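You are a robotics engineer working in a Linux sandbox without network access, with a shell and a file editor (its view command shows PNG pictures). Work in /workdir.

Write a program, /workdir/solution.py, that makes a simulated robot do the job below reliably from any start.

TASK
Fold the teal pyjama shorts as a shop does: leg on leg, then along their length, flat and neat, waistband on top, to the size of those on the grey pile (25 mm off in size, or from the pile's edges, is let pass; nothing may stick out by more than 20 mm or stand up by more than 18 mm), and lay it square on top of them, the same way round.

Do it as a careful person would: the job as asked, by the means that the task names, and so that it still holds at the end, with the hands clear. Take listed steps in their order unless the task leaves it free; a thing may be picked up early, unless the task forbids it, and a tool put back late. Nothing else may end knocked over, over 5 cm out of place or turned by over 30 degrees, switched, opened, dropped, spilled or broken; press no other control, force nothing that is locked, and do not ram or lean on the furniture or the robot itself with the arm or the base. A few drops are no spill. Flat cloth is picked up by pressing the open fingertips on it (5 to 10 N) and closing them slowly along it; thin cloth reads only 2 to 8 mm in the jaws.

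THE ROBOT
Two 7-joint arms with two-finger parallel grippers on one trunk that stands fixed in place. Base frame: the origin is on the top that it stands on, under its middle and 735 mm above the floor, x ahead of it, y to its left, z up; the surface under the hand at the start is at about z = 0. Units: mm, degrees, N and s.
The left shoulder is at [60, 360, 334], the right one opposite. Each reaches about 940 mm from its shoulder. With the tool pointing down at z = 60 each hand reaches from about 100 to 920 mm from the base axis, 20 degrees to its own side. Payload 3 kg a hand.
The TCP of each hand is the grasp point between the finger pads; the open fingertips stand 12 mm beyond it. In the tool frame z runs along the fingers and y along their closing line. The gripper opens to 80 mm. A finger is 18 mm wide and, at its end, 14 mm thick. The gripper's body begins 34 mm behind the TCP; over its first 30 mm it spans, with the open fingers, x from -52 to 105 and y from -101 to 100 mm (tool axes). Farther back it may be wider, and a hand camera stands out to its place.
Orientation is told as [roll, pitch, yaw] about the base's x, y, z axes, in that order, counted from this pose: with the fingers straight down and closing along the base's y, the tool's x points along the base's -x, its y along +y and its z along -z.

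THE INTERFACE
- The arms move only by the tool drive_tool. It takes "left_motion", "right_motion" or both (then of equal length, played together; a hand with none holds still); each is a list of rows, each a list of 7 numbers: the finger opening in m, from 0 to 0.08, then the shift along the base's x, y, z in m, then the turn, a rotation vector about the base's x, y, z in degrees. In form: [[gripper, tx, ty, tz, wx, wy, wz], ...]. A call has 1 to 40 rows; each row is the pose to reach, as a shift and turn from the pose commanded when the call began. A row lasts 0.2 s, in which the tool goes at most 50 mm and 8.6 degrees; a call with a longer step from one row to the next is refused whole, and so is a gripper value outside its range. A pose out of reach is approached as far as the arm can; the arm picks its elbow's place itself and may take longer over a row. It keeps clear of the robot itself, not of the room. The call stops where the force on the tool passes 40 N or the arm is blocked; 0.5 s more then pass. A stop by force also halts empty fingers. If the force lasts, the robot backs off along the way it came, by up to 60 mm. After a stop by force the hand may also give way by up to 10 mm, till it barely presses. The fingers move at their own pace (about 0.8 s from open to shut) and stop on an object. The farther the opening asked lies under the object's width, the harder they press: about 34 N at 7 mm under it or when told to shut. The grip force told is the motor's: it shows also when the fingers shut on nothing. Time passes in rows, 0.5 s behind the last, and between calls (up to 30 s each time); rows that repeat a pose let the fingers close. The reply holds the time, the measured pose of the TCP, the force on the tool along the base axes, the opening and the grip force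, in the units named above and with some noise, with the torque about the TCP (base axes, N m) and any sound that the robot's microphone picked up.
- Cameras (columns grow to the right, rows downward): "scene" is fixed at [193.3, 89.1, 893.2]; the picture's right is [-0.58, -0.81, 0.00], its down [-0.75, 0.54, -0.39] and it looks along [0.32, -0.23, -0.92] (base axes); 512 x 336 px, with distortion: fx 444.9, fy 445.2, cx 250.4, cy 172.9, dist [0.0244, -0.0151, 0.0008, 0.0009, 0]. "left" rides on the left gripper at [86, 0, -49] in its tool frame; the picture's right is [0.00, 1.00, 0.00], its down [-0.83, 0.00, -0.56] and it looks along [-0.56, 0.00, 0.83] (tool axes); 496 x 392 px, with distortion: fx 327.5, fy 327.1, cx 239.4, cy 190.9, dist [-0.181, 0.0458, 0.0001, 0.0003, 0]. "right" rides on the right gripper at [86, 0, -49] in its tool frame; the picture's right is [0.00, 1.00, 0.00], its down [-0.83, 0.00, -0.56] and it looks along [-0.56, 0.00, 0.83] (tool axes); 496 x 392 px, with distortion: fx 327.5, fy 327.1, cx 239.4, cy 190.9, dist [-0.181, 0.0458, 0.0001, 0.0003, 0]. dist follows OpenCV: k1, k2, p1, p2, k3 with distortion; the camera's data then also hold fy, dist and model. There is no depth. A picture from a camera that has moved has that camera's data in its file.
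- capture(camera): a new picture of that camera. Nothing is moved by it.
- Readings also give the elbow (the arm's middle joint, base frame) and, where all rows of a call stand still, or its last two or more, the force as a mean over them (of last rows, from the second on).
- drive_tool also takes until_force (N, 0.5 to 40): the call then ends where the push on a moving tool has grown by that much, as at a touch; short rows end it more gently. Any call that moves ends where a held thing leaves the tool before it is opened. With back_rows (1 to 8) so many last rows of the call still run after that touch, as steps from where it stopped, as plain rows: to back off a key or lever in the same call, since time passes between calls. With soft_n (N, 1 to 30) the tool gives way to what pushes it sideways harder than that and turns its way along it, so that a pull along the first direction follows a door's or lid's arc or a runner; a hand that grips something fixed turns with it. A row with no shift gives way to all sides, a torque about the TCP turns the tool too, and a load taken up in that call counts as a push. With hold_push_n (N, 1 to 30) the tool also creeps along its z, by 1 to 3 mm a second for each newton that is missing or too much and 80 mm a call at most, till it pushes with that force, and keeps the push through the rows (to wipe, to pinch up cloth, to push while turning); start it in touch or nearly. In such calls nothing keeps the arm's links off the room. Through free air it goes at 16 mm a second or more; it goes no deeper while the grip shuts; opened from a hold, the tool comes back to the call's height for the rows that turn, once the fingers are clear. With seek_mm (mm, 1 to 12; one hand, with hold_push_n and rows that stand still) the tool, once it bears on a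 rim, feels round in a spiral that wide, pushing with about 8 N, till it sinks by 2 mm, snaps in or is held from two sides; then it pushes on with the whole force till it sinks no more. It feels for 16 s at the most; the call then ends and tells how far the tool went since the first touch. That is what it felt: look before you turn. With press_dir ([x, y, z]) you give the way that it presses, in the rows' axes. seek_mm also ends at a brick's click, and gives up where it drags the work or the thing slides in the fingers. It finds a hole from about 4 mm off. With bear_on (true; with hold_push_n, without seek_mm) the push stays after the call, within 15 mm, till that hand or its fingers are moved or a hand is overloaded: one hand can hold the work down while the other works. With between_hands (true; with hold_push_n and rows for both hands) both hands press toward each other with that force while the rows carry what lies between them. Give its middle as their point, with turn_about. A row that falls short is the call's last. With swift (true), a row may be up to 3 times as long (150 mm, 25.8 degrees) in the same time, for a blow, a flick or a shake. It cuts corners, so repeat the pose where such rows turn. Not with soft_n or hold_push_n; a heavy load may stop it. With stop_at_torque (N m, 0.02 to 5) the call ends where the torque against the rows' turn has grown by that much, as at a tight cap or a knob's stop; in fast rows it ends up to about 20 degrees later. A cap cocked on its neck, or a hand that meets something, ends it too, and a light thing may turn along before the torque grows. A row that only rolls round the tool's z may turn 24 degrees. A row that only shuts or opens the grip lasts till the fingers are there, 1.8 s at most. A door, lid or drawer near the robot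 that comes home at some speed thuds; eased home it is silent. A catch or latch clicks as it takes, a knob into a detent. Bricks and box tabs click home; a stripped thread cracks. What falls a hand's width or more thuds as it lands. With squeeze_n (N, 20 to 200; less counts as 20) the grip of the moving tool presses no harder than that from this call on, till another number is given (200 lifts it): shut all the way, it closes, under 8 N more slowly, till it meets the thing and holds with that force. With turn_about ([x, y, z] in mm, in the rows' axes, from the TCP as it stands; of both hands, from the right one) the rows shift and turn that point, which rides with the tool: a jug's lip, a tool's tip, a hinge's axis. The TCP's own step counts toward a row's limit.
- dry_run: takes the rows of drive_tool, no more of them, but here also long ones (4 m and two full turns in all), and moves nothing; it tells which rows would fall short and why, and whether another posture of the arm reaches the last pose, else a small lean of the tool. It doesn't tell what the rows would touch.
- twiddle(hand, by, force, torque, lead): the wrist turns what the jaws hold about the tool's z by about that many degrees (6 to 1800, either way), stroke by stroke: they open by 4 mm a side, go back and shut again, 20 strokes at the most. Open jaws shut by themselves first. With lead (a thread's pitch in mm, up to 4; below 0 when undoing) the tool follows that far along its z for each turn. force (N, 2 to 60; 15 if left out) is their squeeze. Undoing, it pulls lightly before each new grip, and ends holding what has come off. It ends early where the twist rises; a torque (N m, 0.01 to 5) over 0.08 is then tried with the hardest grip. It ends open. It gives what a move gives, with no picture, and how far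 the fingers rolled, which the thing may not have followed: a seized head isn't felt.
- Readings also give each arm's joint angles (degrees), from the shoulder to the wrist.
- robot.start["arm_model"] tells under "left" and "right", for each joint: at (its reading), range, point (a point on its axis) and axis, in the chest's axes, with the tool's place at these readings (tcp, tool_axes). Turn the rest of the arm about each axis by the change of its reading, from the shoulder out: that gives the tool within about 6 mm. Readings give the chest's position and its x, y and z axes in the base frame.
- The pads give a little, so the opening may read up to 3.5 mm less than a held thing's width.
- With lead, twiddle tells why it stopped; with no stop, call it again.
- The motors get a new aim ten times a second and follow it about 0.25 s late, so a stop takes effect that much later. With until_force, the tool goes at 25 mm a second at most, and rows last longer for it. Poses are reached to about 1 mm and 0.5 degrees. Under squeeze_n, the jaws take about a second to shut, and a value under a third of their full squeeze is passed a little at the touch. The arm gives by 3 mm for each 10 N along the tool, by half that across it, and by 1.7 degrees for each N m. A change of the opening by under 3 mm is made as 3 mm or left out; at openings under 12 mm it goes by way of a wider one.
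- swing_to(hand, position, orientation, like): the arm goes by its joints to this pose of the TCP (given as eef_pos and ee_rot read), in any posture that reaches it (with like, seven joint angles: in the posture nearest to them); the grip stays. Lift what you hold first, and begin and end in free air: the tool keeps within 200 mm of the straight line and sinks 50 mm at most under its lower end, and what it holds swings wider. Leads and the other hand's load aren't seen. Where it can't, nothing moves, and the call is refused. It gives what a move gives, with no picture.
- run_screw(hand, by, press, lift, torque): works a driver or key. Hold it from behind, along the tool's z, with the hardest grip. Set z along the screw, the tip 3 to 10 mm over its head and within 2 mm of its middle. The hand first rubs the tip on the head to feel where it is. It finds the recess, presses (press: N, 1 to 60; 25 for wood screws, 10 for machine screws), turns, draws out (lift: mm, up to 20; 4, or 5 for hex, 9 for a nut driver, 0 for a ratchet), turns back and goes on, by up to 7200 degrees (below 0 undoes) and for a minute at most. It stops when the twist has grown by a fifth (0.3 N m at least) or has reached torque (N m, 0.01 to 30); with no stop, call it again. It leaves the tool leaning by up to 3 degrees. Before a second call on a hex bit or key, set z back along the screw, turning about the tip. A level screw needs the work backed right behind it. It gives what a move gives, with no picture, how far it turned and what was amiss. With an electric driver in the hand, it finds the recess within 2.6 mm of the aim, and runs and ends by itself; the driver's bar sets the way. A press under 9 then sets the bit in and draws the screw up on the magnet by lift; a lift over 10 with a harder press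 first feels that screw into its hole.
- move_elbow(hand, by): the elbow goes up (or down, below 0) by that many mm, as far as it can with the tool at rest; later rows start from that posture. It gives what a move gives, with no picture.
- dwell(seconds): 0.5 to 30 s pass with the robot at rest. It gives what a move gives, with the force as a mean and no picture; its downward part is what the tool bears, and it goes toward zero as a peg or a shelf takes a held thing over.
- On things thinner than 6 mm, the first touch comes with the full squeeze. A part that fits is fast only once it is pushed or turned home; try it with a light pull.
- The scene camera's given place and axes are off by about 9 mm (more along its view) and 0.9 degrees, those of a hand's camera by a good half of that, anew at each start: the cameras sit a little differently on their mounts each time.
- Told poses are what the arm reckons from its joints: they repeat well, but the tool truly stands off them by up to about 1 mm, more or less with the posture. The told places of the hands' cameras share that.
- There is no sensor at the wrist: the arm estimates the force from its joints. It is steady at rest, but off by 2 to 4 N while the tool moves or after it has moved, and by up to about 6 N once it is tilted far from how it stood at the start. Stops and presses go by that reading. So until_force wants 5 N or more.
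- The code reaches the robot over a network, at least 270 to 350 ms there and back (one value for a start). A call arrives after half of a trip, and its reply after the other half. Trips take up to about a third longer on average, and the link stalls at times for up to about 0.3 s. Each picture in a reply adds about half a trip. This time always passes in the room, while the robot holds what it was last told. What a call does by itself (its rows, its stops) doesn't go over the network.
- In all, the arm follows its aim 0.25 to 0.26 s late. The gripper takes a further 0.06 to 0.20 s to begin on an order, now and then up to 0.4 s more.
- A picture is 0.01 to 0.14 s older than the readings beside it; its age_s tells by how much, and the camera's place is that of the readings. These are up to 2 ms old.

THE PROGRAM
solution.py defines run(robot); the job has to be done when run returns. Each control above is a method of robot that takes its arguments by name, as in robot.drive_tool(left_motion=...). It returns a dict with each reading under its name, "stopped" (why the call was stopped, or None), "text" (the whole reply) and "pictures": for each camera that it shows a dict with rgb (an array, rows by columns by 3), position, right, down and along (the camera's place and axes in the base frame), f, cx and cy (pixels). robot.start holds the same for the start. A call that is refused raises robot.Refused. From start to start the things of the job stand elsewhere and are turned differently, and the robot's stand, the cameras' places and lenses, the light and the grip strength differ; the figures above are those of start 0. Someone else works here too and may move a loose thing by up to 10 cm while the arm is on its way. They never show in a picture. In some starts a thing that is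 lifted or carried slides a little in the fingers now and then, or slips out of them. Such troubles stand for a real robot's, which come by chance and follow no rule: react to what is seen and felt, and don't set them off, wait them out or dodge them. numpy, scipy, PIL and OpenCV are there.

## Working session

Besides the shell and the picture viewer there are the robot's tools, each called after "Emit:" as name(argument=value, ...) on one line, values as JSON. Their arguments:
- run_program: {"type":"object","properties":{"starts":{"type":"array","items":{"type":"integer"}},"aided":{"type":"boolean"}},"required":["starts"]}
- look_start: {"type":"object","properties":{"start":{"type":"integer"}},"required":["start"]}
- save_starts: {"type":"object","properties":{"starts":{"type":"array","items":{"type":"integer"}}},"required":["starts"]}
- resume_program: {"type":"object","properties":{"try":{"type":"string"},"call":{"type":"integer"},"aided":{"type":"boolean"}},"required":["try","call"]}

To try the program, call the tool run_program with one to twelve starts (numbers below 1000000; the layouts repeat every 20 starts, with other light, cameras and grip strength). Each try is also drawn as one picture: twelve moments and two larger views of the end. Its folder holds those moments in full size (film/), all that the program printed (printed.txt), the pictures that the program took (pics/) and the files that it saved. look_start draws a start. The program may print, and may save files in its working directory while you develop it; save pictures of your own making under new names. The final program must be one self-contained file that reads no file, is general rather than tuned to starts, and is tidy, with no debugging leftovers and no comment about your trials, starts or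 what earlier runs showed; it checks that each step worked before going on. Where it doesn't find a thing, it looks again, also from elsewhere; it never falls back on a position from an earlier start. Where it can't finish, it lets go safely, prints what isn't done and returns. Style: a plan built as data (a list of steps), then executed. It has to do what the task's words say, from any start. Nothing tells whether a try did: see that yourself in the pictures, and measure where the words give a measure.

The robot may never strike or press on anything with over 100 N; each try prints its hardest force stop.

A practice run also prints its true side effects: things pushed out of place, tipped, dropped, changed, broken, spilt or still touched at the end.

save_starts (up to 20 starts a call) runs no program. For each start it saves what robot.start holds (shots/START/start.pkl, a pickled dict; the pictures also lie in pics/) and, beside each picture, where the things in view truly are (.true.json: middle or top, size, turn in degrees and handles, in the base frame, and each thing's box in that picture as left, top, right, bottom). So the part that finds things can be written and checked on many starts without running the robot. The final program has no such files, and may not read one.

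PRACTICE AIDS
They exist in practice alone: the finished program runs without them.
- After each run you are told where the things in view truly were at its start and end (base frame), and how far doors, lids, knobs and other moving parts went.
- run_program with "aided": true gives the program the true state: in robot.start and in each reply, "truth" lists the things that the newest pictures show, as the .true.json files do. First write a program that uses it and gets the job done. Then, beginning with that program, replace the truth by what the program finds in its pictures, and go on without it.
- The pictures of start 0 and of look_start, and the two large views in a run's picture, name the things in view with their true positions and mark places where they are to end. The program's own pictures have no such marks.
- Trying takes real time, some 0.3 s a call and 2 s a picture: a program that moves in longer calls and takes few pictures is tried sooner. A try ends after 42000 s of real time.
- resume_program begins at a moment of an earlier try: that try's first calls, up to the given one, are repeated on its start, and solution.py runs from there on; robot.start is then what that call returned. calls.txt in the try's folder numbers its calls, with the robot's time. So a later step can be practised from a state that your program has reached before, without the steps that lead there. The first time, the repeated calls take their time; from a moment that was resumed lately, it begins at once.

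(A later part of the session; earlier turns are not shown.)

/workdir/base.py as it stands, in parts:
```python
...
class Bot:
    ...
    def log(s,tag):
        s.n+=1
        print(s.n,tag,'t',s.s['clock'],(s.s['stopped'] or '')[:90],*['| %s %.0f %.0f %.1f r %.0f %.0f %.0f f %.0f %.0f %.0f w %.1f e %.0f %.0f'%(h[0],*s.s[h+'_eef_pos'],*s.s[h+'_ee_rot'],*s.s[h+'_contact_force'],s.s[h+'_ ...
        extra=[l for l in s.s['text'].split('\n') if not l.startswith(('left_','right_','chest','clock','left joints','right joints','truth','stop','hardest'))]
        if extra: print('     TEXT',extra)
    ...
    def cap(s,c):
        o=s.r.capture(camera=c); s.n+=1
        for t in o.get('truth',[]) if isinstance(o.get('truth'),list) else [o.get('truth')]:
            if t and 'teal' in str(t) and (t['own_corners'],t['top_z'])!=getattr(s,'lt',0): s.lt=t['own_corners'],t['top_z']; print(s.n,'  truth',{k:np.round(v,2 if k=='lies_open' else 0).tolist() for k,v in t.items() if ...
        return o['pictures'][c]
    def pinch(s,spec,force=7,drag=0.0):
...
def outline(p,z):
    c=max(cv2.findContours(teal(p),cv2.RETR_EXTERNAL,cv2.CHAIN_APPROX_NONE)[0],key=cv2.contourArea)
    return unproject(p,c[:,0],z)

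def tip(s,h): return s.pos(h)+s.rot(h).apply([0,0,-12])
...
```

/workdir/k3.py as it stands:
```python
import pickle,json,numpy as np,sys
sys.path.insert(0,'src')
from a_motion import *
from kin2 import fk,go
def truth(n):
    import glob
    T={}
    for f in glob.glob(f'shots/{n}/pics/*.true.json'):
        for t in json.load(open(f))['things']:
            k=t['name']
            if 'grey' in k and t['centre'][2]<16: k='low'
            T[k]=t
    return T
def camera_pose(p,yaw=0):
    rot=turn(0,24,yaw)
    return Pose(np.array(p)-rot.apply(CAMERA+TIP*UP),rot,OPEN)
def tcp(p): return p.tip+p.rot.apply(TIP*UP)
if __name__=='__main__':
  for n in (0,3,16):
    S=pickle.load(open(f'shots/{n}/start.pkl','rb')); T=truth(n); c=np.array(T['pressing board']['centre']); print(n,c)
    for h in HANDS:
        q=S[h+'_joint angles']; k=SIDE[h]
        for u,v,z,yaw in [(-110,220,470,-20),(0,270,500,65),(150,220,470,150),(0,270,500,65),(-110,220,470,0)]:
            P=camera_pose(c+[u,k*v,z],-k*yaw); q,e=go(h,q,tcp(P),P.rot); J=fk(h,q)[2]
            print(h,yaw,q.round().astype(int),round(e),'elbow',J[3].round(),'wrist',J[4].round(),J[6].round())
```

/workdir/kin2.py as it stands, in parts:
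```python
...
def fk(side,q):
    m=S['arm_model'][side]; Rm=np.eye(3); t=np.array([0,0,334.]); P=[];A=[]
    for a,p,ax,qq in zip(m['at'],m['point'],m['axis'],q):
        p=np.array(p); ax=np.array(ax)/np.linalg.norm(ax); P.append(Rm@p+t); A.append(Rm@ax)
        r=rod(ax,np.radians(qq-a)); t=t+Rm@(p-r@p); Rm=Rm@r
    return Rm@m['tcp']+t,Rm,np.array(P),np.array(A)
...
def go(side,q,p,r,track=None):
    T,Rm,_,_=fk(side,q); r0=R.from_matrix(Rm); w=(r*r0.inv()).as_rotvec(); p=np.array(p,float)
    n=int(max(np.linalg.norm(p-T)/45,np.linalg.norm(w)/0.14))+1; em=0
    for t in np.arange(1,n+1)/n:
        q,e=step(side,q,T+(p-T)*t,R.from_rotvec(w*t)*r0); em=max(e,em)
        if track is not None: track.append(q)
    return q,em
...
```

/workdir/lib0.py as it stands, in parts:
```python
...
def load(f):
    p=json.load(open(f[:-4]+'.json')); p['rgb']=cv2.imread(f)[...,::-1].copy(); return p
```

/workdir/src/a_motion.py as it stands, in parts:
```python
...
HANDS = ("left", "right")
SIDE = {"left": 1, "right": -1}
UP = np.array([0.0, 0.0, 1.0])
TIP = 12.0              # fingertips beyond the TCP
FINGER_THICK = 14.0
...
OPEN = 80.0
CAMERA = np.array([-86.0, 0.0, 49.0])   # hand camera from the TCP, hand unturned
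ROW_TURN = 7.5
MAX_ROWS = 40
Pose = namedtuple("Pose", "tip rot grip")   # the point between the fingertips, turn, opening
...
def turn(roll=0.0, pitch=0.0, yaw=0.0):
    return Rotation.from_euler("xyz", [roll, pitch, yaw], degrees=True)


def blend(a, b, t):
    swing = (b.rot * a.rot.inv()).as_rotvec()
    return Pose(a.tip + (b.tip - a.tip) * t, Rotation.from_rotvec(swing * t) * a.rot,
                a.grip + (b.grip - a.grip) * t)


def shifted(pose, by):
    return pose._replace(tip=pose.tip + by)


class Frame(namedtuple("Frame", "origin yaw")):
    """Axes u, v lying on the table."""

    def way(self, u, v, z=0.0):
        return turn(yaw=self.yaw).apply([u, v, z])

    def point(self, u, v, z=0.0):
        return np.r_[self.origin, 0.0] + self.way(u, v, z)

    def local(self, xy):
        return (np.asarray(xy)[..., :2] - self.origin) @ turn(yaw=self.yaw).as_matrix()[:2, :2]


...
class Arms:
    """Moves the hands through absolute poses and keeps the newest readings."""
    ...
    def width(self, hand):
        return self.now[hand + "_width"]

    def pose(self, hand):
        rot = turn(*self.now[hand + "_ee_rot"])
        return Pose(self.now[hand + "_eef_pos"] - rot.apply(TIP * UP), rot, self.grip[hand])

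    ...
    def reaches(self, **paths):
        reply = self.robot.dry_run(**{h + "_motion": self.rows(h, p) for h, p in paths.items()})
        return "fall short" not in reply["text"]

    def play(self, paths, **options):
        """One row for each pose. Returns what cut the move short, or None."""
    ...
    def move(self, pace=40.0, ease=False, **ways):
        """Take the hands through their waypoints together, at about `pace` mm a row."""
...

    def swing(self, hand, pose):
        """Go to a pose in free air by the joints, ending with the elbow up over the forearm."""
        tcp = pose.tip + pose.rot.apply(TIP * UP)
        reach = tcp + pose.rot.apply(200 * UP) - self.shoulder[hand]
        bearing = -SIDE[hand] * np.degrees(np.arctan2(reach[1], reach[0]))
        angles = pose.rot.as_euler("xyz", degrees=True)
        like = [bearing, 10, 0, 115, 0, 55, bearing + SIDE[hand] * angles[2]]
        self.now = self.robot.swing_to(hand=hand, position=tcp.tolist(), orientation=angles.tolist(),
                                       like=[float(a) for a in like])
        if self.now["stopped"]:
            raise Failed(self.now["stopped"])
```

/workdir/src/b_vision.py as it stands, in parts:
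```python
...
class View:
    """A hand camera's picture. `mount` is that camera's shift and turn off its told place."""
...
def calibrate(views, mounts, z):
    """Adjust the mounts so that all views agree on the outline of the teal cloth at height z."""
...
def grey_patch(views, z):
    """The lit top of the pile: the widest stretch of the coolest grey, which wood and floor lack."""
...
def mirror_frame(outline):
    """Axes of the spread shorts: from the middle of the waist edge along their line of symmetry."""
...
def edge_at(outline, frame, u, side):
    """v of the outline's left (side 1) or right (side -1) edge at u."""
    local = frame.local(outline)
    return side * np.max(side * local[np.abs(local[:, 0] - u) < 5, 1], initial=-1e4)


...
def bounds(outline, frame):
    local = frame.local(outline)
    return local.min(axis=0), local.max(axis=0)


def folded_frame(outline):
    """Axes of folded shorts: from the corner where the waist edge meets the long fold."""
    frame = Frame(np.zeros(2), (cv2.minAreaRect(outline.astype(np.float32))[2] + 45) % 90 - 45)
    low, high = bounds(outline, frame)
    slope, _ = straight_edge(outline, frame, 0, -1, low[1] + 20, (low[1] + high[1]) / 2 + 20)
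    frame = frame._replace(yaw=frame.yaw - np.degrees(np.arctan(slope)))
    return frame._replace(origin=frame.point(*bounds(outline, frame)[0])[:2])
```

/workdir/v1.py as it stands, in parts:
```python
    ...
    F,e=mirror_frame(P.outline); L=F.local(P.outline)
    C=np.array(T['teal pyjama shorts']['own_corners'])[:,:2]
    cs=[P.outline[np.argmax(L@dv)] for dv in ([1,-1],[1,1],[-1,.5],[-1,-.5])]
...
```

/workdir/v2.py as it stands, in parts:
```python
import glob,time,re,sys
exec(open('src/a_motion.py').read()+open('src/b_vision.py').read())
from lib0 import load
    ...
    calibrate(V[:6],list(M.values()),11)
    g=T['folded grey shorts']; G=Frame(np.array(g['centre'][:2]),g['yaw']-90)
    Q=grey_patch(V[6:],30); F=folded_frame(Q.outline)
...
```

```bash
cd /workdir && python3 - <<'E'
s=open('src/a_motion.py').read()
i=s.index("    def swing(")
s=s[:i]+'''    def feel(self, *hands):
        """Let the hands sink till they bear lightly, ease off, and give the heights of what they met."""
        self.play({h: [self.pose(h)] * 6 for h in hands}, hold_push_n=4, press_dir=[0, 0, -1])
        heights = {}
        for hand in hands:
            pose = self.pose(hand)
            heights[hand] = pose.tip[2] - abs(pose.rot.apply([0, FINGER_THICK + self.width(hand) / 2, 0])[2])
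        self.move(**{h: shifted(self.pose(h), 1.6 * UP) for h in hands})
        return heights
'''
s=s.replace('''class Frame(''','''def camera_pose(place, yaw):
    """The pose that has the hand's camera at `place`, looking down."""
    rot = turn(0, 24, yaw)
    return Pose(place - rot.apply(CAMERA + TIP * UP), rot, OPEN)


class Frame(''')
open('src/a_motion.py','w').write(s)
E
cat > src/c_job.py <<'E'


# ---------------------------------------------------------------- the job

K = dict(short_waist=16, short_hem=22, dl=48, dr=34, rl=4.4, rr=6.0, tilt=35, tilt_end=35, taut=3, nose=28,
         over=22, back=22, lay_z=21, pitch_r=0, drag_z=16, pat=1, bow=0.35, fwd=0)
CLOTH_Z = 11.0
WORKPLACE = Frame(np.array([450.0, -70.0]), 0.0)
PILE_SIDE = np.array([490.0, 490.0])
SURVEY = [(-110, 220, 470, -20), (0, 270, 500, 65), (150, 220, 470, 150)]


class Job:
    def __init__(self, robot):
        self.robot = robot
        self.arms = Arms(robot)
        self.mounts = {h: np.zeros(6) for h in HANDS}
        self.pile_z = 30.0

    def view(self, hand):
        return View(self.robot.capture(camera=hand)["pictures"][hand], self.mounts[hand])

    def look(self, **poses):
        self.arms.move(**poses)
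        return [self.view(h) for h in poses]

    def find_shorts(self):
        views = []
        for u, v, z, yaw in SURVEY:
            views += self.look(**{h: camera_pose(WORKPLACE.point(u, SIDE[h] * v, z), -SIDE[h] * yaw) for h in HANDS})
        calibrate(views, list(self.mounts.values()), CLOTH_Z)
        self.spread = teal_patch(views, CLOTH_Z).outline
        self.shorts, _ = mirror_frame(self.spread)
        self.length = bounds(self.spread, self.shorts)[1][0]

    def pinch_corners(self):
        arms, frame = self.arms, self.shorts
        depth, gap = 28, 16
        rots = {"left": turn(yaw=frame.yaw - 179.9), "right": turn(yaw=frame.yaw)}

        def pose(hand, u, z, grip):
            return Pose(frame.point(u, edge_at(self.spread, frame, u, -1) + depth - grip / 2, z), rots[hand], grip)

        arms.move(left=Pose(frame.point(140, -100, 260), rots["left"], depth + gap),
                  right=[Pose(frame.point(self.length - 80, -280, 330), turn(yaw=60), OPEN),
                         pose("right", self.length - 45, 200, depth + gap)][0])
        arms.move(right=pose("right", self.length - 45, 200, depth + gap))
        self.held = {"right": self.length - 45}
        for u in range(25, 120, 10):
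            if arms.reaches(left=[pose("left", u - 6, z, depth + gap) for z in (120, 8)]):
                self.held["left"] = u
                break
        arms.move(**{h: pose(h, u, 120, depth + gap) for h, u in self.held.items()})
        self.hover = [self.view(h) for h in HANDS]
        arms.move(pace=25, **{h: pose(h, u, 22, depth + gap) for h, u in self.held.items()})
        grips = np.r_[[depth + gap] * 4, np.linspace(depth + gap, 0, 12), 0, 0]
        arms.play({h: [pose(h, u, 22, g) for g in grips] for h, u in self.held.items()}, hold_push_n=7)

    def fold_legs(self):
        arms, frame = self.arms, self.shorts
        paths = {}
        for hand, u in self.held.items():
            start = arms.pose(hand)
            short = K["short_waist"] if hand == "left" else K["short_hem"]
            rot = start.rot if hand == "left" else turn(9, -18, frame.yaw)
            end = Pose(frame.point(u + K["fwd"] * (hand == "right"), -frame.local(start.tip)[1] - short, 22), rot, 0)
            rise = 0.44 * np.linalg.norm(end.tip - start.tip)
            paths[hand] = [shifted(blend(start, end, (1 - np.cos(a)) / 2), rise * np.sin(a) * UP)
                           for a in np.linspace(0, np.pi, 31)[1:]]
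        arms.play({h: p[:6] for h, p in paths.items()})
        arms.play({h: p[6:] for h, p in paths.items()})
        ends = {h: p[-1]._replace(grip=40) for h, p in paths.items()}
        arms.move(pace=14, **{h: shifted(p, frame.way(0, 15)) for h, p in ends.items()})
        arms.move(pace=20, **{h: shifted(p, frame.way(0, 28, 70)) for h, p in ends.items()})

    def check_half(self):
        frame = self.shorts
        self.arms.move(left=Pose(frame.point(90, 170, 330), turn(yaw=-150), OPEN),
                       right=Pose(frame.point(380, -150, 330), turn(), OPEN))
        views = self.look(left=camera_pose(frame.point(self.length / 2, 170, 560), -90),
                          right=camera_pose(frame.point(self.length / 2, -260, 450), 0))
        self.half = teal_patch(views[:1], CLOTH_Z + 3).outline

    def find_pile(self):
        arms = self.arms
        views = self.look(left=camera_pose(np.r_[PILE_SIDE, 560], -90))
        middle = grey_patch(views, self.pile_z).outline.mean(axis=0)
        views += self.look(left=camera_pose(np.r_[middle - [15, 60], 540], 0))
        arms.move(left=Pose(np.r_[middle, self.pile_z + 40], turn(), 30))
        arms.play({"left": [Pose(np.r_[middle, self.pile_z + z], turn(), 30) for z in range(35, -25, -5)]}, until_force=6)
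        self.pile_z = arms.feel("left")["left"]
        arms.move(left=Pose(np.r_[middle, self.pile_z + 120], turn(), 30))
        self.grey = grey_patch(views, self.pile_z - 2).outline
        self.pile = folded_frame(self.grey)
        self.size = bounds(self.grey, self.pile)[1]

    def scoop(self, bites, floor):
        arms = self.arms
        floors = dict.fromkeys(bites, floor)

        def pose(hand, shut, above, extra=0.0):
            frame, side, depth, gap, rise = bites[hand]
            grip = (depth + gap) * (1 - shut)
            tilt = np.arcsin((rise + extra) / (FINGER_THICK + max(grip, 10)))
            half = max(grip, 5) / 2
            return Pose(frame.point(0, -side * (depth - half * np.cos(tilt)),
                                    floors[hand] + above + (FINGER_THICK + half) * np.sin(tilt)),
                        turn(-side * np.degrees(tilt), 0, frame.yaw), grip)

        arms.move(**{h: pose(h, 0, 110, 2) for h in bites})
        arms.move(pace=25, **{h: pose(h, 0, 3, 2) for h in bites})
        floors.update(arms.feel(*bites))
        self.floors = floors
        count = int(max(b[2] + b[3] for b in bites.values()) / 3.3) + 1
        if arms.play({h: [pose(h, t, 0.4) for t in np.linspace(0, 1, count)] for h in bites}):
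            arms.move(pace=4, **{h: pose(h, 1, 0.4) for h in bites})

    def take_fold_line(self):
        frame, u = self.shorts, self.size[0] - K["nose"]
        edges = {h: frame._replace(origin=frame.point(u, edge_at(self.half, frame, u, SIDE[h]))[:2]) for h in HANDS}
        self.scoop({"left": (edges["left"], 1, K["dl"], 10, K["rl"]), "right": (edges["right"], -1, K["dr"], 12, K["rr"])}, 7)

    def bar(self, frame, u, v, z, tilt, pitch=0):
        return {"right": Pose(frame.point(u, v, z), turn(tilt, -pitch, frame.yaw), 0),
                "left": Pose(frame.point(u, v + self.span, z), turn(-tilt, 0, frame.yaw), 0)}

    def carry(self, bars, **how):
        self.arms.move(**how, **{h: [b[h] for b in bars] for h in HANDS})

    def lift(self):
        frame = self.shorts
        (u, v), (_, far) = (frame.local(self.arms.pose(h).tip) for h in ("right", "left"))
        self.span = far - v + K["taut"]
        self.carry([self.bar(frame, u, v, 110, min(K["tilt"], 40)), self.bar(frame, u, v + 20, 320, K["tilt"])], pace=25, ease=True)

    def lay(self):
        arms, pile, hang = self.arms, self.pile, self.size[0] - K["nose"]
        v, z = K["over"], self.pile_z
        way = pile.way(0.62, 0.785)
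        for short in range(0, 200, 8):
            frame = pile._replace(origin=pile.origin - (short - 8) * way[:2])
            if arms.reaches(**{h: [p] for h, p in self.bar(frame, hang, v, z + K["lay_z"], K["tilt_end"], K["pitch_r"]).items()}):
                break
        frame = pile._replace(origin=pile.origin - short * way[:2])
        for u in range(-K["back"], 100, 10):
            if arms.reaches(**{h: [self.bar(frame, a, v, z + b, K["tilt"])[h] for a, b in ((120, 290), (u - 6, 290), (u - 6, hang))] for h in HANDS}):
                break
        self.short, self.u0 = short, u
        self.rest = short * way
        self.carry([self.bar(frame, u + 70, v - 60, z + 290, K["tilt"]), self.bar(frame, u, v, z + 290, K["tilt"])], pace=22, ease=True)
        self.robot.dwell(seconds=1.0)
        bars = []
        for t in np.linspace(0, 1, 9):
            ahead, down = (t + K["bow"] * (f - t) for f in (np.sin(t * np.pi / 2), 1 - np.cos(t * np.pi / 2)))
            bars.append(self.bar(frame, u + (hang - u) * ahead, v, z + hang + (K["lay_z"] - hang) * down,
                                 K["tilt"] + (K["tilt_end"] - K["tilt"]) * down, K["pitch_r"] * down))
        self.carry(bars, pace=22, ease=True)

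    def let_go(self, hand):
        arms, out = self.arms, self.pile.way(0, SIDE[hand])
        pose = arms.pose(hand)._replace(grip=36)
        arms.move(pace=12, **{hand: shifted(pose, 12 * out + 4 * UP)})
        arms.move(pace=18, **{hand: shifted(pose, 65 * out + 42 * UP)})

    def draw_home(self):
        arms = self.arms
        self.let_go("right")
        pose = arms.pose("left")
        low = shifted(pose, (K["drag_z"] - K["lay_z"]) * UP)
        arms.move(pace=10, left=[low, shifted(low, self.rest)])
        self.let_go("left")
        arms.move(left=shifted(arms.pose("left"), 150 * UP), right=Pose(self.shorts.point(300, -100, 250), turn(), OPEN))

    def check_pile(self):
        views = self.look(left=camera_pose(self.pile.point(*self.size / 2, 560), 0))
        self.folded = teal_patch(views, self.pile_z + 10).outline

    def pat(self):
        arms, pile, z = self.arms, self.pile, self.pile_z
        local = pile.local(self.folded)
        low, high = local.min(axis=0), local.max(axis=0)
        u = high[0] - 30
        right, left = (edge_at(self.folded, pile, u, s) for s in (-1, 1))
        spots = [(np.max(local[np.abs(local[:, 1] - v) < 5, 0]) - 20, v, 10) for v in np.linspace(left - 28, right + 28, 8)]
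        spots += [(a, edge_at(self.folded, pile, a, -1) + 28, h) for a, h in zip(np.linspace(u - 25, low[0] + 25, 6), (11, 10, 9, 8, 7, 6))]
        spots += [(low[0] + 25, edge_at(self.folded, pile, low[0] + 25, 1) - 28, 6)]
        spots += [(a, edge_at(self.folded, pile, a, 1) - 35, 9) for a in (u - 70, u - 30)]
        rot = turn(yaw=pile.yaw)
        arms.move(left=Pose(pile.point(*spots[0][:2], z + 60), rot, 30))
        for a, v, h in spots:
            path = [Pose(pile.point(a, v, z + k), rot, 30) for k in (48, h + 8, h, h, 48)]
            if arms.reaches(left=path):
                arms.move(left=path[0])
                arms.play({"left": path[1:]})
            else:
                print("skip pat", round(a), round(v))


PLAN = [Job.find_shorts, Job.pinch_corners, Job.fold_legs, Job.check_half, Job.find_pile, Job.take_fold_line,
        Job.lift, Job.lay, Job.draw_home, Job.check_pile, Job.pat, Job.check_pile]
E
cat > mock.py <<'E'
import glob,sys,pickle
exec(open('src/a_motion.py').read()+open('src/b_vision.py').read()+open('src/c_job.py').read())
from kin2 import fk,go
from k3 import truth
K.update(eval('dict(%s)'%(sys.argv[2] if len(sys.argv)>2 else '')))
class Mock:
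    def __init__(s,n):
        s.start=pickle.load(open(f'shots/{n}/start.pkl','rb')); s.q={h:np.array(s.start[h+'_joint angles']) for h in HANDS}; s.w={h:80 for h in HANDS}; s.log=[]; s.t=0; s.start=s.reply()
    def reply(s,text=''):
        o=dict(stopped=None,text=text,clock=s.t)
        for h in HANDS:
            T,Rm,P,_=fk(h,s.q[h]); o[h+'_eef_pos']=T; o[h+'_ee_rot']=Rotation.from_matrix(Rm).as_euler('xyz',degrees=True); o[h+'_width']=max(s.w[h],5); o[h+'_joint angles']=s.q[h]; o[h+'_elbow']=P[3]; o[h+'_contact_force']=np.zeros(3)
        return o
    def drive_tool(s,dry=False,**k):
        bad=0
        for h in HANDS:
            if h+'_motion' not in k: continue
            T,Rm,_,_=fk(h,s.q[h]); q=s.q[h]; prev=np.zeros(7)
            for r in np.array(k[h+'_motion']):
                if not dry: assert np.linalg.norm(r[1:4]-prev[1:4])<.05 and (Rotation.from_rotvec(r[4:],degrees=True)*Rotation.from_rotvec(prev[4:],degrees=True).inv()).magnitude()<.15,(r,prev)
                prev=r; q,e=go(h,q,T+r[1:4]*1000,Rotation.from_rotvec(r[4:],degrees=True)*Rotation.from_matrix(Rm)); bad=max(bad,e)
                if not dry: s.log.append((h,q,e,fk(h,q)[2]))
            if not dry: s.q[h]=q; s.w[h]=r[0]*1000; n=len(k[h+'_motion'])
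        if not dry: s.t+=n*.2+.85
        return s.reply('fall short' if bad>2 and dry else '')
    def dry_run(s,**k): return s.drive_tool(dry=True,**k)
    def dwell(s,**k): return s.reply()
def poly(F,pts):
    P=np.array([F.point(*p)[:2] for p in pts]); return np.concatenate([np.linspace(a,b,int(np.linalg.norm(a-b))+1) for a,b in zip(P,np.roll(P,-1,0))])
side=[(0,196),(45,198),(150,255),(250,283),(300,288),(310,300),(481,317),(481,35),(290,12),(287,0)]
class Pt:
    def __init__(s,o): s.outline=o; s.found=s.whole=True; s.area=cv2.contourArea(o.astype('f4'))
for n in eval(sys.argv[1]):
    T=truth(n); F=Frame(np.array(T['teal pyjama shorts']['neck'][:2]),T['pressing board']['yaw']-90.)
    if 'folded grey shorts' not in T: continue
    g=T['folded grey shorts']; G=Frame(np.array(g['centre'][:2]),g['yaw']-90.); G=G._replace(origin=G.point(-139,-158)[:2])
    fo=poly(G,[(0,0),(278,0),(278,285),(75,315),(75,215),(45,198),(0,198)])
    r=Mock(n); j=Job(r); Job.view=lambda s,h:None; calibrate=lambda *a:None
    teal_patch=lambda v,z:Pt(poly(F,side+[(a,-b) for a,b in side[::-1]]) if z<12 else poly(F,side+[(0,0)]) if z<20 else fo); grey_patch=lambda v,z:Pt(fo)
    print('START',n)
    for st in PLAN:
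        r.log=[]; st(j); o=''
        for h in HANDS:
            L=[l for l in r.log if l[0]==h]
            if L:
                Q=np.array([l[1] for l in L]); rg=np.array([[-164,164],[-99,99],[-164,164],[6,174],[-164,164],[-33,179],[-209,119]]); m=np.minimum(Q-rg[:,0],rg[:,1]-Q).min(0)
                o+=' | %s err %.0f ey %.0f lim j%d %.0f q %s'%(h[0],max(l[2] for l in L),max(SIDE[h]*l[3][3,1] for l in L),m.argmin()+1,m.min(),' '.join('%.0f'%a for a in Q[-1]))
        print('%-14s t %.0f'%(st.__name__,r.t),o)
    print(j.short)
E
python3 mock.py "[3,16]" "tilt=55"
```

```text
START 3
find_shorts    t 9  | l err 0 ey 362 lim j4 45 q 28 -9 4 124 -25 55 -106 | r err 0 ey 378 lim j4 39 q 23 -19 -6 135 -26 49 -119
pinch_corners  t 23  | l err 0 ey 338 lim j4 47 q 60 36 15 118 -19 28 -91 | r err 0 ey 375 lim j4 40 q 12 32 -7 125 9 24 -2
fold_legs      t 34  | l err 97 ey 392 lim j4 0 q 63 -19 -11 174 -12 17 -116 | r err 0 ey 325 lim j2 34 q 50 59 -2 67 -10 36 55
check_half     t 40  | l err 0 ey 507 lim j4 0 q 39 -8 7 105 -16 100 -45 | r err 0 ey 365 lim j2 48 q 19 -9 -11 120 2 92 8
find_pile      t 57  | l err 0 ey 409 lim j4 24 q 13 2 -31 150 2 28 -19
take_fold_line t 69  | l err 0 ey 381 lim j4 14 q 15 20 13 152 53 6 -25 | r err 0 ey 364 lim j4 31 q 23 30 20 139 19 4 21
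lift           t 74  | l err 0 ey 344 lim j4 17 q -14 -26 10 153 62 75 -35 | r err 0 ey 507 lim j4 23 q -68 42 110 150 24 11 11
lay            t 85  | l err 0 ey 463 lim j4 18 q -23 33 -7 120 47 53 -59 | r err 0 ey 505 lim j2 18 q 41 81 24 42 9 38 26
draw_home      t 97  | l err 0 ey 501 lim j4 55 q -28 24 -14 102 35 79 -49 | r err 0 ey 331 lim j2 20 q 13 -8 16 139 3 49 26
check_pile     t 99  | l err 0 ey 453 lim j4 69 q -7 3 -8 90 -6 110 -16
pat            t 150  | l err 0 ey 451 lim j4 3 q -6 27 -21 129 21 28 -35
check_pile     t 153  | l err 0 ey 400 lim j4 45 q 11 3 -27 90 -5 110 -17
56
START 16
find_shorts    t 9  | l err 0 ey 360 lim j4 45 q 27 -9 5 124 -25 55 -106 | r err 0 ey 378 lim j4 27 q 23 -19 -6 135 -26 49 -119
pinch_corners  t 23  | l err 0 ey 333 lim j2 37 q 62 58 18 77 -20 49 -92 | r err 0 ey 375 lim j4 40 q 7 39 -15 112 18 31 -23
fold_legs      t 34  | l err 0 ey 274 lim j4 17 q 36 4 28 157 -5 20 -108 | r err 0 ey 346 lim j2 46 q 49 45 -8 93 4 22 36
check_half     t 40  | l err 0 ey 358 lim j4 17 q 27 18 33 75 -22 111 -34 | r err 0 ey 370 lim j4 52 q 19 0 -26 110 -3 94 -7
find_pile      t 57  | l err 0 ey 381 lim j4 18 q -11 -3 7 156 1 27 -5
take_fold_line t 70  | l err 0 ey 356 lim j4 17 q 11 29 21 142 -8 6 40 | r err 0 ey 371 lim j4 25 q 19 25 13 142 48 10 -21
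lift           t 74  | l err 0 ey 604 lim j4 18 q -87 56 107 155 -8 20 28 | r err 0 ey 334 lim j4 27 q -7 -17 20 145 71 66 -31
lay            t 86  | l err 0 ey 679 lim j4 14 q -88 76 67 117 -47 56 1 | r err 0 ey 329 lim j4 28 q 45 58 8 80 47 20 10
draw_home      t 97  | l err 0 ey 674 lim j2 23 q -97 67 85 111 -34 76 -1 | r err 0 ey 368 lim j4 35 q 31 -9 -19 139 -4 49 15
check_pile     t 99  | l err 0 ey 648 lim j2 37 q -87 32 104 95 -23 116 20
pat            t 150  | l err 0 ey 624 lim j4 2 q -70 33 49 133 -49 33 14
check_pile     t 153  | l err 0 ey 525 lim j4 40 q -110 7 110 97 -6 110 1
0
```

```bash
cd /workdir && python3 - <<'E'
s=open('src/c_job.py').read()
s=s.replace('rot = start.rot if hand == "left" else','rot = turn(pitch=22) * start.rot if hand == "left" else')
s=s.replace('self.bar(frame, u, v, 110, min(K["tilt"], 40)), self.bar(frame, u, v + 20, 320, K["tilt"])','self.bar(frame, u, v, 110, 15), self.bar(frame, u, v + 20, 320, min(K["tilt"], 40))')
open('src/c_job.py','w').write(s)
s=open('mock.py').read()
s=s.replace("        print('%-14s t","        if len(eval(sys.argv[1]))<3 or any(l[2]>1 or (l[0]=='right' and l[3][3,1]<-410) or l[3][3,1]>540 or l[1][3]>170 for l in r.log): print('%-14s t")
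open('mock.py','w').write(s)
E
time python3 mock.py "range(20)" "tilt=55" | cut -c1-160
```

```text
START 0
lift           t 74  | l err 0 ey 555 lim j4 23 q -106 42 118 147 3 44 13 | r err 0 ey 337 lim j4 35 q 23 -10 9 137 55 43 -5
lay            t 85  | l err 0 ey 658 lim j1 4 q -86 63 59 119 -30 44 -5 | r err 0 ey 336 lim j2 23 q 48 76 -2 45 43 42 13
draw_home      t 97  | l err 0 ey 658 lim j2 32 q -91 55 71 98 -19 73 -11 | r err 0 ey 344 lim j2 24 q 51 -4 -28 134 -2 50 24
check_pile     t 99  | l err 0 ey 618 lim j2 49 q -70 27 77 80 -25 117 4
pat            t 150  | l err 0 ey 612 lim j4 13 q -72 40 46 120 -47 39 13
check_pile     t 153  | l err 0 ey 562 lim j4 53 q -67 22 69 80 -20 116 0
72
START 1
lift           t 74  | l err 0 ey 585 lim j4 21 q -100 49 116 151 -9 40 26 | r err 0 ey 345 lim j4 30 q 18 -15 12 141 56 46 -8
lay            t 86  | l err 0 ey 677 lim j4 20 q -84 76 66 108 -43 61 -5 | r err 0 ey 344 lim j2 32 q 51 67 -1 63 48 27 17
draw_home      t 96  | l err 0 ey 666 lim j2 23 q -90 66 81 100 -31 80 -7 | r err 0 ey 365 lim j2 33 q 47 -8 -27 138 -5 49 24
check_pile     t 99  | l err 0 ey 641 lim j2 38 q -80 31 94 88 -26 117 14
pat            t 149  | l err 0 ey 626 lim j4 7 q -74 41 52 125 -54 40 11
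check_pile     t 152  | l err 0 ey 564 lim j4 48 q -80 16 83 89 -15 113 3
0
START 2
lift           t 74  | l err 0 ey 602 lim j4 15 q -110 54 120 156 -12 41 29 | r err 0 ey 337 lim j4 33 q 20 -11 13 138 56 46 -8
lay            t 85  | l err 0 ey 680 lim j1 3 q -97 73 65 120 -46 51 3 | r err 0 ey 336 lim j2 23 q 49 76 0 46 41 41 14
draw_home      t 97  | l err 0 ey 679 lim j2 22 q -96 66 80 95 -31 79 -5 | r err 0 ey 346 lim j2 24 q 49 -5 -25 135 -3 50 26
check_pile     t 99  | l err 0 ey 650 lim j2 38 q -77 34 88 81 -31 120 6
pat            t 150  | l err 0 ey 646 lim j4 14 q -84 49 56 119 -59 47 17
check_pile     t 153  | l err 0 ey 607 lim j2 54 q -76 27 80 81 -26 117 2
88
START 3
fold_legs      t 34  | l err 0 ey 329 lim j4 4 q 36 -10 16 170 33 39 -158 | r err 0 ey 325 lim j2 34 q 50 59 -2 67 -10 36 55
check_half     t 40  | l err 0 ey 414 lim j4 3 q -11 -14 51 106 -8 98 -53 | r err 0 ey 365 lim j2 48 q 19 -9 -11 120 2 92 8
lift           t 74  | l err 0 ey 590 lim j4 13 q -118 53 124 156 -4 47 18 | r err 0 ey 325 lim j4 31 q 12 -14 27 140 61 42 -4
lay            t 85  | l err 0 ey 674 lim j1 0 q -96 68 63 121 -40 49 -2 | r err 0 ey 325 lim j2 20 q 49 79 4 40 34 41 19
draw_home      t 97  | l err 0 ey 675 lim j2 28 q -101 60 78 103 -26 75 -8 | r err 0 ey 353 lim j2 22 q 45 -8 -17 139 -3 49 31
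check_pile     t 99  | l err 0 ey 638 lim j2 44 q -88 27 92 89 -25 116 4
pat            t 150  | l err 0 ey 635 lim j4 7 q -77 36 46 126 -46 36 10
check_pile     t 153  | l err 0 ey 556 lim j4 47 q -85 12 79 90 -15 112 -7
56
START 4
lift           t 74  | l err 0 ey 593 lim j4 16 q -111 52 120 153 -6 46 19 | r err 0 ey 335 lim j4 32 q 19 -13 18 140 59 41 -4
lay            t 85  | l err 0 ey 672 lim j4 20 q -84 73 63 106 -38 58 -7 | r err 0 ey 334 lim j2 19 q 50 80 -2 41 39 38 24
draw_home      t 96  | l err 0 ey 663 lim j2 24 q -84 64 75 87 -27 82 -11 | r err 0 ey 357 lim j2 21 q 50 -8 -23 138 -4 49 29
check_pile     t 99  | l err 0 ey 632 lim j2 40 q -68 33 80 76 -29 120 7
pat            t 149  | l err 0 ey 623 lim j4 14 q -74 48 52 115 -55 46 10
check_pile     t 152  | l err 0 ey 588 lim j2 55 q -66 27 72 77 -25 118 3
40
START 5
lift           t 73  | l err 0 ey 544 lim j4 22 q -114 40 121 147 8 47 6 | r err 0 ey 322 lim j4 39 q 19 -6 17 132 55 41 -3
lay            t 84  | l err 0 ey 653 lim j1 7 q -85 62 57 115 -27 48 -11 | r err 0 ey 322 lim j2 20 q 49 79 -0 41 39 40 19
draw_home      t 96  | l err 0 ey 652 lim j2 31 q -85 55 66 88 -17 79 -16 | r err 0 ey 324 lim j2 22 q 51 -0 -25 130 0 50 26
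check_pile     t 99  | l err 0 ey 614 lim j2 49 q -67 27 71 76 -26 118 0
pat            t 149  | l err 0 ey 611 lim j4 13 q -71 42 44 115 -45 41 6
check_pile     t 152  | l err 0 ey 568 lim j4 58 q -63 24 64 76 -22 117 -3
80
START 6
lift           t 74  | l err 0 ey 553 lim j4 20 q -116 42 121 148 5 48 7 | r err 0 ey 324 lim j4 40 q 31 -5 7 132 55 39 -2
lay            t 85  | l err 0 ey 662 lim j1 13 q -86 66 60 111 -32 55 -13 | r err 0 ey 323 lim j2 22 q 55 77 -6 46 45 36 23
draw_home      t 96  | l err 0 ey 660 lim j2 29 q -85 58 69 87 -21 82 -17 | r err 0 ey 322 lim j2 24 q 60 -0 -32 130 0 50 27
check_pile     t 99  | l err 0 ey 622 lim j2 46 q -75 26 77 81 -25 117 0
pat            t 149  | l err 0 ey 619 lim j4 8 q -71 41 43 117 -45 40 1
check_pile     t 152  | l err 0 ey 563 lim j4 56 q -68 19 65 81 -19 114 -5
56
START 7
fold_legs      t 34  | l err 0 ey 327 lim j4 4 q 31 -10 19 170 33 39 -159 | r err 0 ey 321 lim j2 32 q 51 61 -3 63 -8 38 54
check_half     t 40  | l err 0 ey 402 lim j4 3 q -17 -16 55 105 -7 98 -55 | r err 0 ey 363 lim j2 46 q 21 -8 -12 119 2 92 8
lift           t 73  | l err 0 ey 593 lim j4 14 q -116 53 122 155 -6 48 18 | r err 0 ey 326 lim j4 33 q 15 -12 24 139 60 41 -4
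lay            t 84  | l err 0 ey 673 lim j1 15 q -88 72 63 110 -38 56 -7 | r err 0 ey 325 lim j2 19 q 50 80 1 40 36 38 24
draw_home      t 96  | l err 0 ey 668 lim j2 25 q -91 62 76 95 -27 80 -10 | r err 0 ey 349 lim j2 21 q 49 -7 -20 137 -3 49 31
check_pile     t 98  | l err 0 ey 636 lim j2 42 q -77 29 86 83 -27 118 6
pat            t 149  | l err 0 ey 628 lim j4 10 q -76 43 50 120 -51 41 10
check_pile     t 152  | l err 0 ey 575 lim j4 53 q -74 20 75 84 -20 115 -0
32
START 8
lift           t 74  | l err 0 ey 588 lim j4 20 q -100 50 117 152 -10 40 28 | r err 0 ey 346 lim j4 27 q 15 -18 15 144 58 47 -9
lay            t 86  | l err 0 ey 675 lim j4 20 q -82 76 65 105 -41 58 -4 | r err 0 ey 345 lim j2 22 q 48 77 -1 46 40 37 20
draw_home      t 97  | l err 0 ey 660 lim j2 22 q -86 65 78 94 -30 79 -6 | r err 0 ey 375 lim j2 24 q 43 -11 -23 142 -6 49 24
check_pile     t 99  | l err 0 ey 635 lim j2 39 q -67 34 84 78 -29 120 13
pat            t 150  | l err 0 ey 620 lim j4 15 q -74 48 55 118 -57 46 16
check_pile     t 153  | l err 0 ey 586 lim j2 54 q -65 28 77 78 -24 118 8
16
START 9
lift           t 74  | l err 0 ey 589 lim j4 16 q -113 51 121 154 -5 44 20 | r err 0 ey 332 lim j4 33 q 18 -12 18 138 58 43 -6
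lay            t 84  | l err 0 ey 670 lim j1 3 q -91 68 62 120 -38 47 -0 | r err 0 ey 331 lim j2 22 q 47 77 2 43 38 42 15
draw_home      t 97  | l err 0 ey 669 lim j2 27 q -94 60 75 97 -25 75 -7 | r err 0 ey 347 lim j2 23 q 47 -6 -21 136 -3 49 28
check_pile     t 99  | l err 0 ey 635 lim j2 44 q -74 30 82 80 -28 119 5
pat            t 150  | l err 0 ey 629 lim j4 14 q -78 44 50 119 -52 42 15
check_pile     t 153  | l err 0 ey 582 lim j4 54 q -71 24 74 80 -23 116 1
80
START 10
lay            t 84  | l err 0 ey 642 lim j1 0 q -86 56 56 125 -21 37 -8 | r err 0 ey 331 lim j2 21 q 48 78 -2 42 43 46 10
draw_home      t 97  | l err 0 ey 651 lim j2 37 q -92 49 66 100 -11 70 -14 | r err 0 ey 331 lim j2 23 q 55 -1 -30 131 -1 50 25
check_pile     t 99  | l err 0 ey 601 lim j2 56 q -70 24 72 80 -22 116 0
pat            t 150  | l err 0 ey 604 lim j4 13 q -71 38 42 121 -43 37 12
check_pile     t 153  | l err 0 ey 554 lim j4 53 q -66 20 65 80 -19 115 -3
96
START 11
lift           t 73  | l err 0 ey 550 lim j4 19 q -115 42 124 151 6 44 11 | r err 0 ey 319 lim j4 37 q 7 -8 27 134 57 45 -7
lay            t 85  | l err 0 ey 659 lim j1 20 q -81 67 59 106 -31 57 -14 | r err 0 ey 319 lim j2 21 q 50 78 1 43 35 35 28
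draw_home      t 96  | l err 0 ey 652 lim j2 28 q -80 59 68 83 -21 84 -18 | r err 0 ey 330 lim j2 23 q 46 -1 -21 131 -1 50 25
check_pile     t 99  | l err 0 ey 616 lim j2 45 q -66 29 73 75 -27 119 2
pat            t 149  | l err 0 ey 611 lim j4 11 q -69 44 46 114 -47 43 2
check_pile     t 152  | l err 0 ey 570 lim j2 59 q -62 24 64 76 -22 117 -2
48
START 12
lift           t 74  | l err 0 ey 578 lim j4 20 q -108 47 119 150 -3 44 18 | r err 0 ey 334 lim j4 34 q 21 -10 13 137 56 43 -5
lay            t 85  | l err 0 ey 667 lim j1 6 q -89 67 61 118 -35 47 -2 | r err 0 ey 334 lim j2 20 q 48 79 -0 41 40 43 15
draw_home      t 97  | l err 0 ey 665 lim j2 28 q -92 59 74 96 -23 75 -8 | r err 0 ey 345 lim j2 22 q 49 -5 -25 135 -3 50 26
check_pile     t 99  | l err 0 ey 630 lim j2 45 q -71 30 80 79 -27 119 5
pat            t 150  | l err 0 ey 622 lim j4 14 q -75 43 49 119 -51 42 14
check_pile     t 153  | l err 0 ey 577 lim j4 55 q -68 24 72 79 -23 117 1
72
START 13
lift           t 74  | l err 0 ey 602 lim j4 16 q -105 54 119 156 -15 38 34 | r err 0 ey 342 lim j4 31 q 17 -14 13 140 56 49 -11
lay            t 85  | l err 0 ey 683 lim j1 9 q -96 78 68 115 -49 58 2 | r err 0 ey 342 lim j2 19 q 50 80 -0 40 39 41 20
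draw_home      t 96  | l err 0 ey 682 lim j2 20 q -103 69 86 109 -35 76 0 | r err 0 ey 357 lim j2 21 q 46 -7 -25 137 -4 49 24
check_pile     t 98  | l err 0 ey 656 lim j2 35 q -89 34 102 93 -27 118 15
pat            t 149  | l err 0 ey 646 lim j4 7 q -84 41 57 130 -58 40 20
check_pile     t 152  | l err 0 ey 579 lim j4 43 q -96 17 97 94 -16 112 2
0
START 14
lift           t 74  | l err 0 ey 569 lim j4 22 q -106 45 117 147 -0 47 12 | r err 0 ey 328 lim j4 33 q 13 -13 22 139 60 40 -3
lay            t 85  | l err 0 ey 665 lim j1 13 q -85 68 61 111 -34 53 -8 | r err 0 ey 328 lim j2 20 q 48 79 1 41 36 39 22
draw_home      t 97  | l err 0 ey 661 lim j2 25 q -81 62 69 80 -23 84 -14 | r err 0 ey 354 lim j2 22 q 45 -7 -20 138 -3 49 27
check_pile     t 100  | l err 0 ey 624 lim j2 42 q -61 33 71 69 -31 122 2
pat            t 150  | l err 0 ey 619 lim j4 17 q -73 49 49 110 -52 47 7
check_pile     t 153  | l err 0 ey 591 lim j2 54 q -59 30 66 69 -28 120 -0
88
START 15
lift           t 74  | l err 0 ey 599 lim j4 14 q -114 54 121 155 -8 47 20 | r err 0 ey 335 lim j4 32 q 22 -12 16 139 58 40 -3
lay            t 85  | l err 0 ey 677 lim j1 8 q -94 73 65 115 -42 55 -3 | r err 0 ey 334 lim j2 21 q 51 78 -1 42 40 39 20
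draw_home      t 97  | l err 0 ey 677 lim j2 23 q -95 64 78 95 -29 80 -8 | r err 0 ey 354 lim j2 22 q 52 -7 -24 138 -4 49 31
check_pile     t 99  | l err 0 ey 645 lim j2 40 q -81 31 89 84 -29 118 5
pat            t 150  | l err 0 ey 641 lim j4 10 q -81 45 53 121 -55 43 12
check_pile     t 153  | l err 0 ey 590 lim j4 52 q -80 21 79 85 -22 115 -1
56
START 16
lift           t 74  | l err 0 ey 560 lim j4 23 q -90 45 115 151 -11 30 37 | r err 0 ey 367 lim j4 26 q 20 -18 -0 144 50 53 -14
lay            t 86  | l err 0 ey 681 lim j4 15 q -89 78 68 117 -49 57 1 | r err 0 ey 367 lim j4 29 q 51 58 -0 79 57 24 5
draw_home      t 97  | l err 0 ey 675 lim j2 21 q -97 68 86 111 -35 76 -0 | r err 0 ey 380 lim j4 35 q 42 -10 -30 139 -7 49 17
check_pile     t 99  | l err 0 ey 651 lim j2 35 q -86 33 104 95 -24 116 21
pat            t 150  | l err 0 ey 628 lim j4 4 q -73 36 52 133 -53 36 16
check_pile     t 153  | l err 0 ey 541 lim j4 40 q -103 10 105 96 -9 110 3
0
START 17
lift           t 73  | l err 0 ey 560 lim j4 23 q -105 43 117 147 2 45 12 | r err 0 ey 337 lim j4 33 q 21 -11 13 139 57 41 -4
lay            t 84  | l err 0 ey 661 lim j1 0 q -91 62 60 124 -32 42 -3 | r err 0 ey 336 lim j2 23 q 48 76 1 45 40 43 11
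draw_home      t 96  | l err 0 ey 665 lim j2 32 q -97 55 74 102 -20 71 -9 | r err 0 ey 353 lim j2 24 q 48 -6 -24 136 -3 49 26
check_pile     t 99  | l err 0 ey 622 lim j2 49 q -78 25 82 84 -24 116 3
pat            t 149  | l err 0 ey 619 lim j4 11 q -74 37 45 123 -45 37 13
check_pile     t 152  | l err 0 ey 556 lim j4 50 q -73 18 72 84 -18 114 -3
80
START 18
lift           t 74  | l err 0 ey 571 lim j4 22 q -105 45 116 147 -1 46 14 | r err 0 ey 327 lim j4 33 q 11 -12 23 138 59 42 -5
lay            t 85  | l err 0 ey 675 lim j1 4 q -96 69 63 118 -40 53 -5 | r err 0 ey 326 lim j2 20 q 51 79 2 41 35 39 22
draw_home      t 96  | l err 0 ey 675 lim j2 28 q -103 60 80 106 -27 76 -9 | r err 0 ey 350 lim j2 22 q 45 -6 -20 136 -3 49 26
check_pile     t 99  | l err 0 ey 637 lim j2 44 q -97 26 100 94 -24 115 4
pat            t 149  | l err 0 ey 632 lim j4 0 q -72 31 40 131 -40 31 5
24
START 19
lift           t 74  | l err 0 ey 589 lim j4 17 q -112 50 119 152 -6 45 19 | r err 0 ey 331 lim j4 35 q 22 -10 14 137 56 42 -5
lay            t 85  | l err 0 ey 676 lim j4 21 q -87 75 66 105 -42 65 -11 | r err 0 ey 331 lim j6 22 q 56 75 -4 50 42 30 29
draw_home      t 96  | l err 0 ey 670 lim j2 23 q -91 65 79 95 -30 84 -13 | r err 0 ey 342 lim j2 26 q 54 -4 -28 134 -3 50 28
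check_pile     t 98  | l err 0 ey 642 lim j2 39 q -89 29 96 90 -26 117 7
pat            t 149  | l err 0 ey 637 lim j4 1 q -75 39 48 125 -49 38 2
check_pile     t 152  | l err 0 ey 560 lim j4 48 q -88 10 81 91 -13 111 -7
0
real	0m21.137s
user	0m21.247s
sys	0m0.076s
```

```bash
cd /workdir && python3 - <<'E'
s=open('src/c_job.py').read()
s=s.replace('self.bar(frame, u, v, 110, 15), self.bar(frame, u, v + 20, 320, min(K["tilt"], 40))','self.bar(frame, u, v, 90, 8), self.bar(frame, u, v, 230, 10), self.bar(frame, u, v + 20, 320, min(K["tilt"], 35))')
open('src/c_job.py','w').write(s)
s=open('mock.py').read()
i=s.index("    print('START',n)")
s=s[:i]+'''    for k,st in enumerate(PLAN):
        r.log=[]; st(j); ALL.setdefault((k,st.__name__),[]).extend(r.log)
for (k,name),log in ALL.items():
    o=''
    for h in HANDS:
        L=[l for l in log if l[0]==h]
        if L:
            Q=np.array([l[1] for l in L]); rg=np.array([[-164,164],[-99,99],[-164,164],[6,174],[-164,164],[-33,179],[-209,119]]); m=np.minimum(Q-rg[:,0],rg[:,1]-Q).min(0)
            o+=' | %s err %.0f ey %.0f lim j%d %.0f j6 %.0f'%(h[0],max(l[2] for l in L),max(SIDE[h]*l[3][3,1] for l in L),m.argmin()+1,m.min(),Q[:,5].min())
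    print('%-14s'%name,o)
'''
s=s.replace("for n in eval(sys.argv[1]):","ALL={}\nfor n in eval(sys.argv[1]):")
open('mock.py','w').write(s)
E
time python3 mock.py "range(20)" "tilt=55" | cut -c1-160
cat > src/dev.py <<'E'


# ---- dev harness
import pickle, sys, traceback
def tr(o):
    for t in o.get('truth') or []:
        if 'teal' in t['name']: return t
def I(a): return ' '.join(','.join('%.0f'%x for x in r) for r in np.atleast_2d(a))
class Spy:
    def __init__(s,r): s.r=r; s.start=r.start; s.Refused=r.Refused; s.log=open('log.txt','w'); s.truth=None; s.n=0; s.step=''; s.all=None
    def __getattr__(s,name):
        def f(**k):
            o=getattr(s.r,name)(**k)
            if name!='dry_run': s.n+=1
            if name=='capture':
                s.truth=tr(o) or s.truth; s.all=o.get('truth')
                if tr(o): print(s.n,s.step,'cap',k['camera'],I(s.truth['own_corners']),'top',s.truth['top_z'],file=s.log)
            elif name=='dry_run': print('   dry',o['text'][:200].replace('\n',' '),file=s.log)
            else:
                print(s.n,s.step,name,'t',o['clock'],(o['stopped'] or '')[:90],*['| %s %.0f %.0f %.1f r %.0f %.0f %.0f f %.0f %.0f %.0f w %.1f e %.0f'%(h[0],*o[h+'_eef_pos'],*o[h+'_ee_rot'],*o[h+'_contact_force'],o[h+'_width'],o[h+'_elbow'][1]) for h in HANDS],file=s.log)
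                if o['stopped'] and 'until_force' not in k: print('  STOP',s.n,s.step,o['stopped'][:70],file=OUT)
            s.log.flush(); OUT.flush()
            return o
        return f
def run(robot):
    global OUT
    OUT=open('out.txt','w')
    r=Spy(robot); j=Job(r)
    lay=min(LAYOUTS,key=lambda n:np.linalg.norm(np.subtract(LAYOUTS[n],robot.start['left_eef_pos']))) if STATE is None else STATE['lay']
    K.update(VARY.get('all',{})); K.update(VARY.get(lay,{})); print('K',VARY.get(lay,{}),file=OUT)
    if STATE: j.__dict__.update(STATE['job']); j.arms.grip=STATE['grip']
    try:
      for k,st in enumerate(PLAN):
        if STATE and k<=STATE['k']: continue
        if k>LAST: break
        r.step=name=st.__name__; st(j); t=r.truth
        pickle.dump(dict(k=k,lay=lay,n=r.n,grip=j.arms.grip,job={a:(('F',*b) if isinstance(b,Frame) else b) for a,b in j.__dict__.items() if a not in('robot','arms','hover')}),open('state%d.pkl'%k,'wb'))
        if name in('pinch_corners','take_fold_line','lift','lay'): print(' ',name,r.n,'w',[j.arms.width(h) for h in HANDS],I([j.held['left']]) if name[0]=='p' else (j.short,j.u0) if name=='lay' else '',end='',file=OUT)
        if name in('lift','lay'): r.capture(camera='scene'); r.capture(camera='left'); r.capture(camera='right')
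        if name=='check_half' and t:
            c=j.shorts.local(t['own_corners']); print('\n  half',r.n,'hem',I(c[0]-c[1]),'waist',I(c[3]-c[2]),'low',I(c[1:3]),'top',t['top_z'],'fold',I([edge_at(j.half,j.shorts,u,-1) for u in(25,250)]),file=OUT)
        if name=='check_pile' and t:
            c=j.pile.local(t['own_corners']); print('\n  pile',r.n,'box',I(bounds(j.folded,j.pile)),'hemU,hemL,wL,wU',I(c),'neck',I(j.pile.local(t['neck'])),'top',t['top_z'],'z %.1f'%j.pile_z,end='',file=OUT)
    except Exception: print(traceback.format_exc()[-400:],file=OUT)
    OUT.close()
E
cat > build.py <<'E'
import sys,pickle,base64
# usage: build.py "VARY dict" [last step] [state file]
s=''.join(open('src/'+f).read() for f in('a_motion.py','b_vision.py','c_job.py','dev.py'))
L={n:list(pickle.load(open(f'shots/{n}/start.pkl','rb'))['left_eef_pos']) for n in range(20)}
s+='\nLAYOUTS=%r\nVARY=%s\nLAST=%s\nSTATE=None\n'%({n:[float(x) for x in v] for n,v in L.items()},sys.argv[1] if len(sys.argv)>1 else '{}',sys.argv[2] if len(sys.argv)>2 else 99)
if len(sys.argv)>3:
    s+='import base64\nSTATE=pickle.loads(base64.b64decode(%r))\nSTATE["job"]={a:(Frame(*b[1:]) if isinstance(b,tuple) and isinstance(b[0],str) else b) for a,b in STATE["job"].items()}\n'%base64.b64encode(open(sys.argv[3],'rb').read())
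open('solution.py','w').write(s)
E
python3 build.py
```

```text
skip pat 25 28
skip pat 25 170
skip pat 25 28
skip pat 25 28
find_shorts     | l err 0 ey 363 lim j4 38 j6 55 | r err 0 ey 391 lim j4 24 j6 48
pinch_corners   | l err 0 ey 338 lim j2 37 j6 28 | r err 0 ey 385 lim j4 40 j6 24
fold_legs       | l err 0 ey 329 lim j4 4 j6 23 | r err 0 ey 346 lim j2 17 j6 15
check_half      | l err 0 ey 414 lim j4 3 j6 40 | r err 0 ey 373 lim j2 37 j6 23
find_pile       | l err 0 ey 481 lim j4 18 j6 8
take_fold_line  | l err 0 ey 422 lim j4 14 j6 1 | r err 0 ey 373 lim j4 25 j6 4
lift            | l err 0 ey 587 lim j4 15 j6 2 | r err 0 ey 395 lim j4 27 j6 5
lay             | l err 0 ey 682 lim j1 3 j6 41 | r err 0 ey 395 lim j2 18 j6 -0
draw_home       | l err 0 ey 681 lim j2 21 j6 45 | r err 0 ey 401 lim j2 20 j6 27
check_pile      | l err 0 ey 653 lim j2 36 j6 75
pat             | l err 0 ey 646 lim j4 2 j6 -2
check_pile      | l err 0 ey 607 lim j4 37 j6 30
real	0m20.068s
user	0m20.149s
sys	0m0.096s
```

```bash
cd /workdir && python3 - <<'E'
s=open('src/c_job.py').read()
s=s.replace('''min(K["tilt"], 35))], pace=25, ease=True)
''','''min(K["tilt"], 35))], pace=25, ease=True)
        self.arms.raise_elbows()
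''')
open('src/c_job.py','w').write(s)
s=open('src/a_motion.py').read()
s+='''
    def raise_elbows(self):
        """Bring back an elbow that has drifted out to the side, where it could meet the room."""
        for hand in HANDS:
            if self.now[hand + "_elbow"][1] * SIDE[hand] > ELBOW_OUT:
                self.now = self.robot.move_elbow(hand=hand, by=150)
'''
s=s.replace("ROW_TURN = 7.5","ELBOW_OUT = 430.0\nROW_TURN = 7.5")
open('src/a_motion.py','w').write(s)
E
python3 build.py
```

```text
(no output)
```

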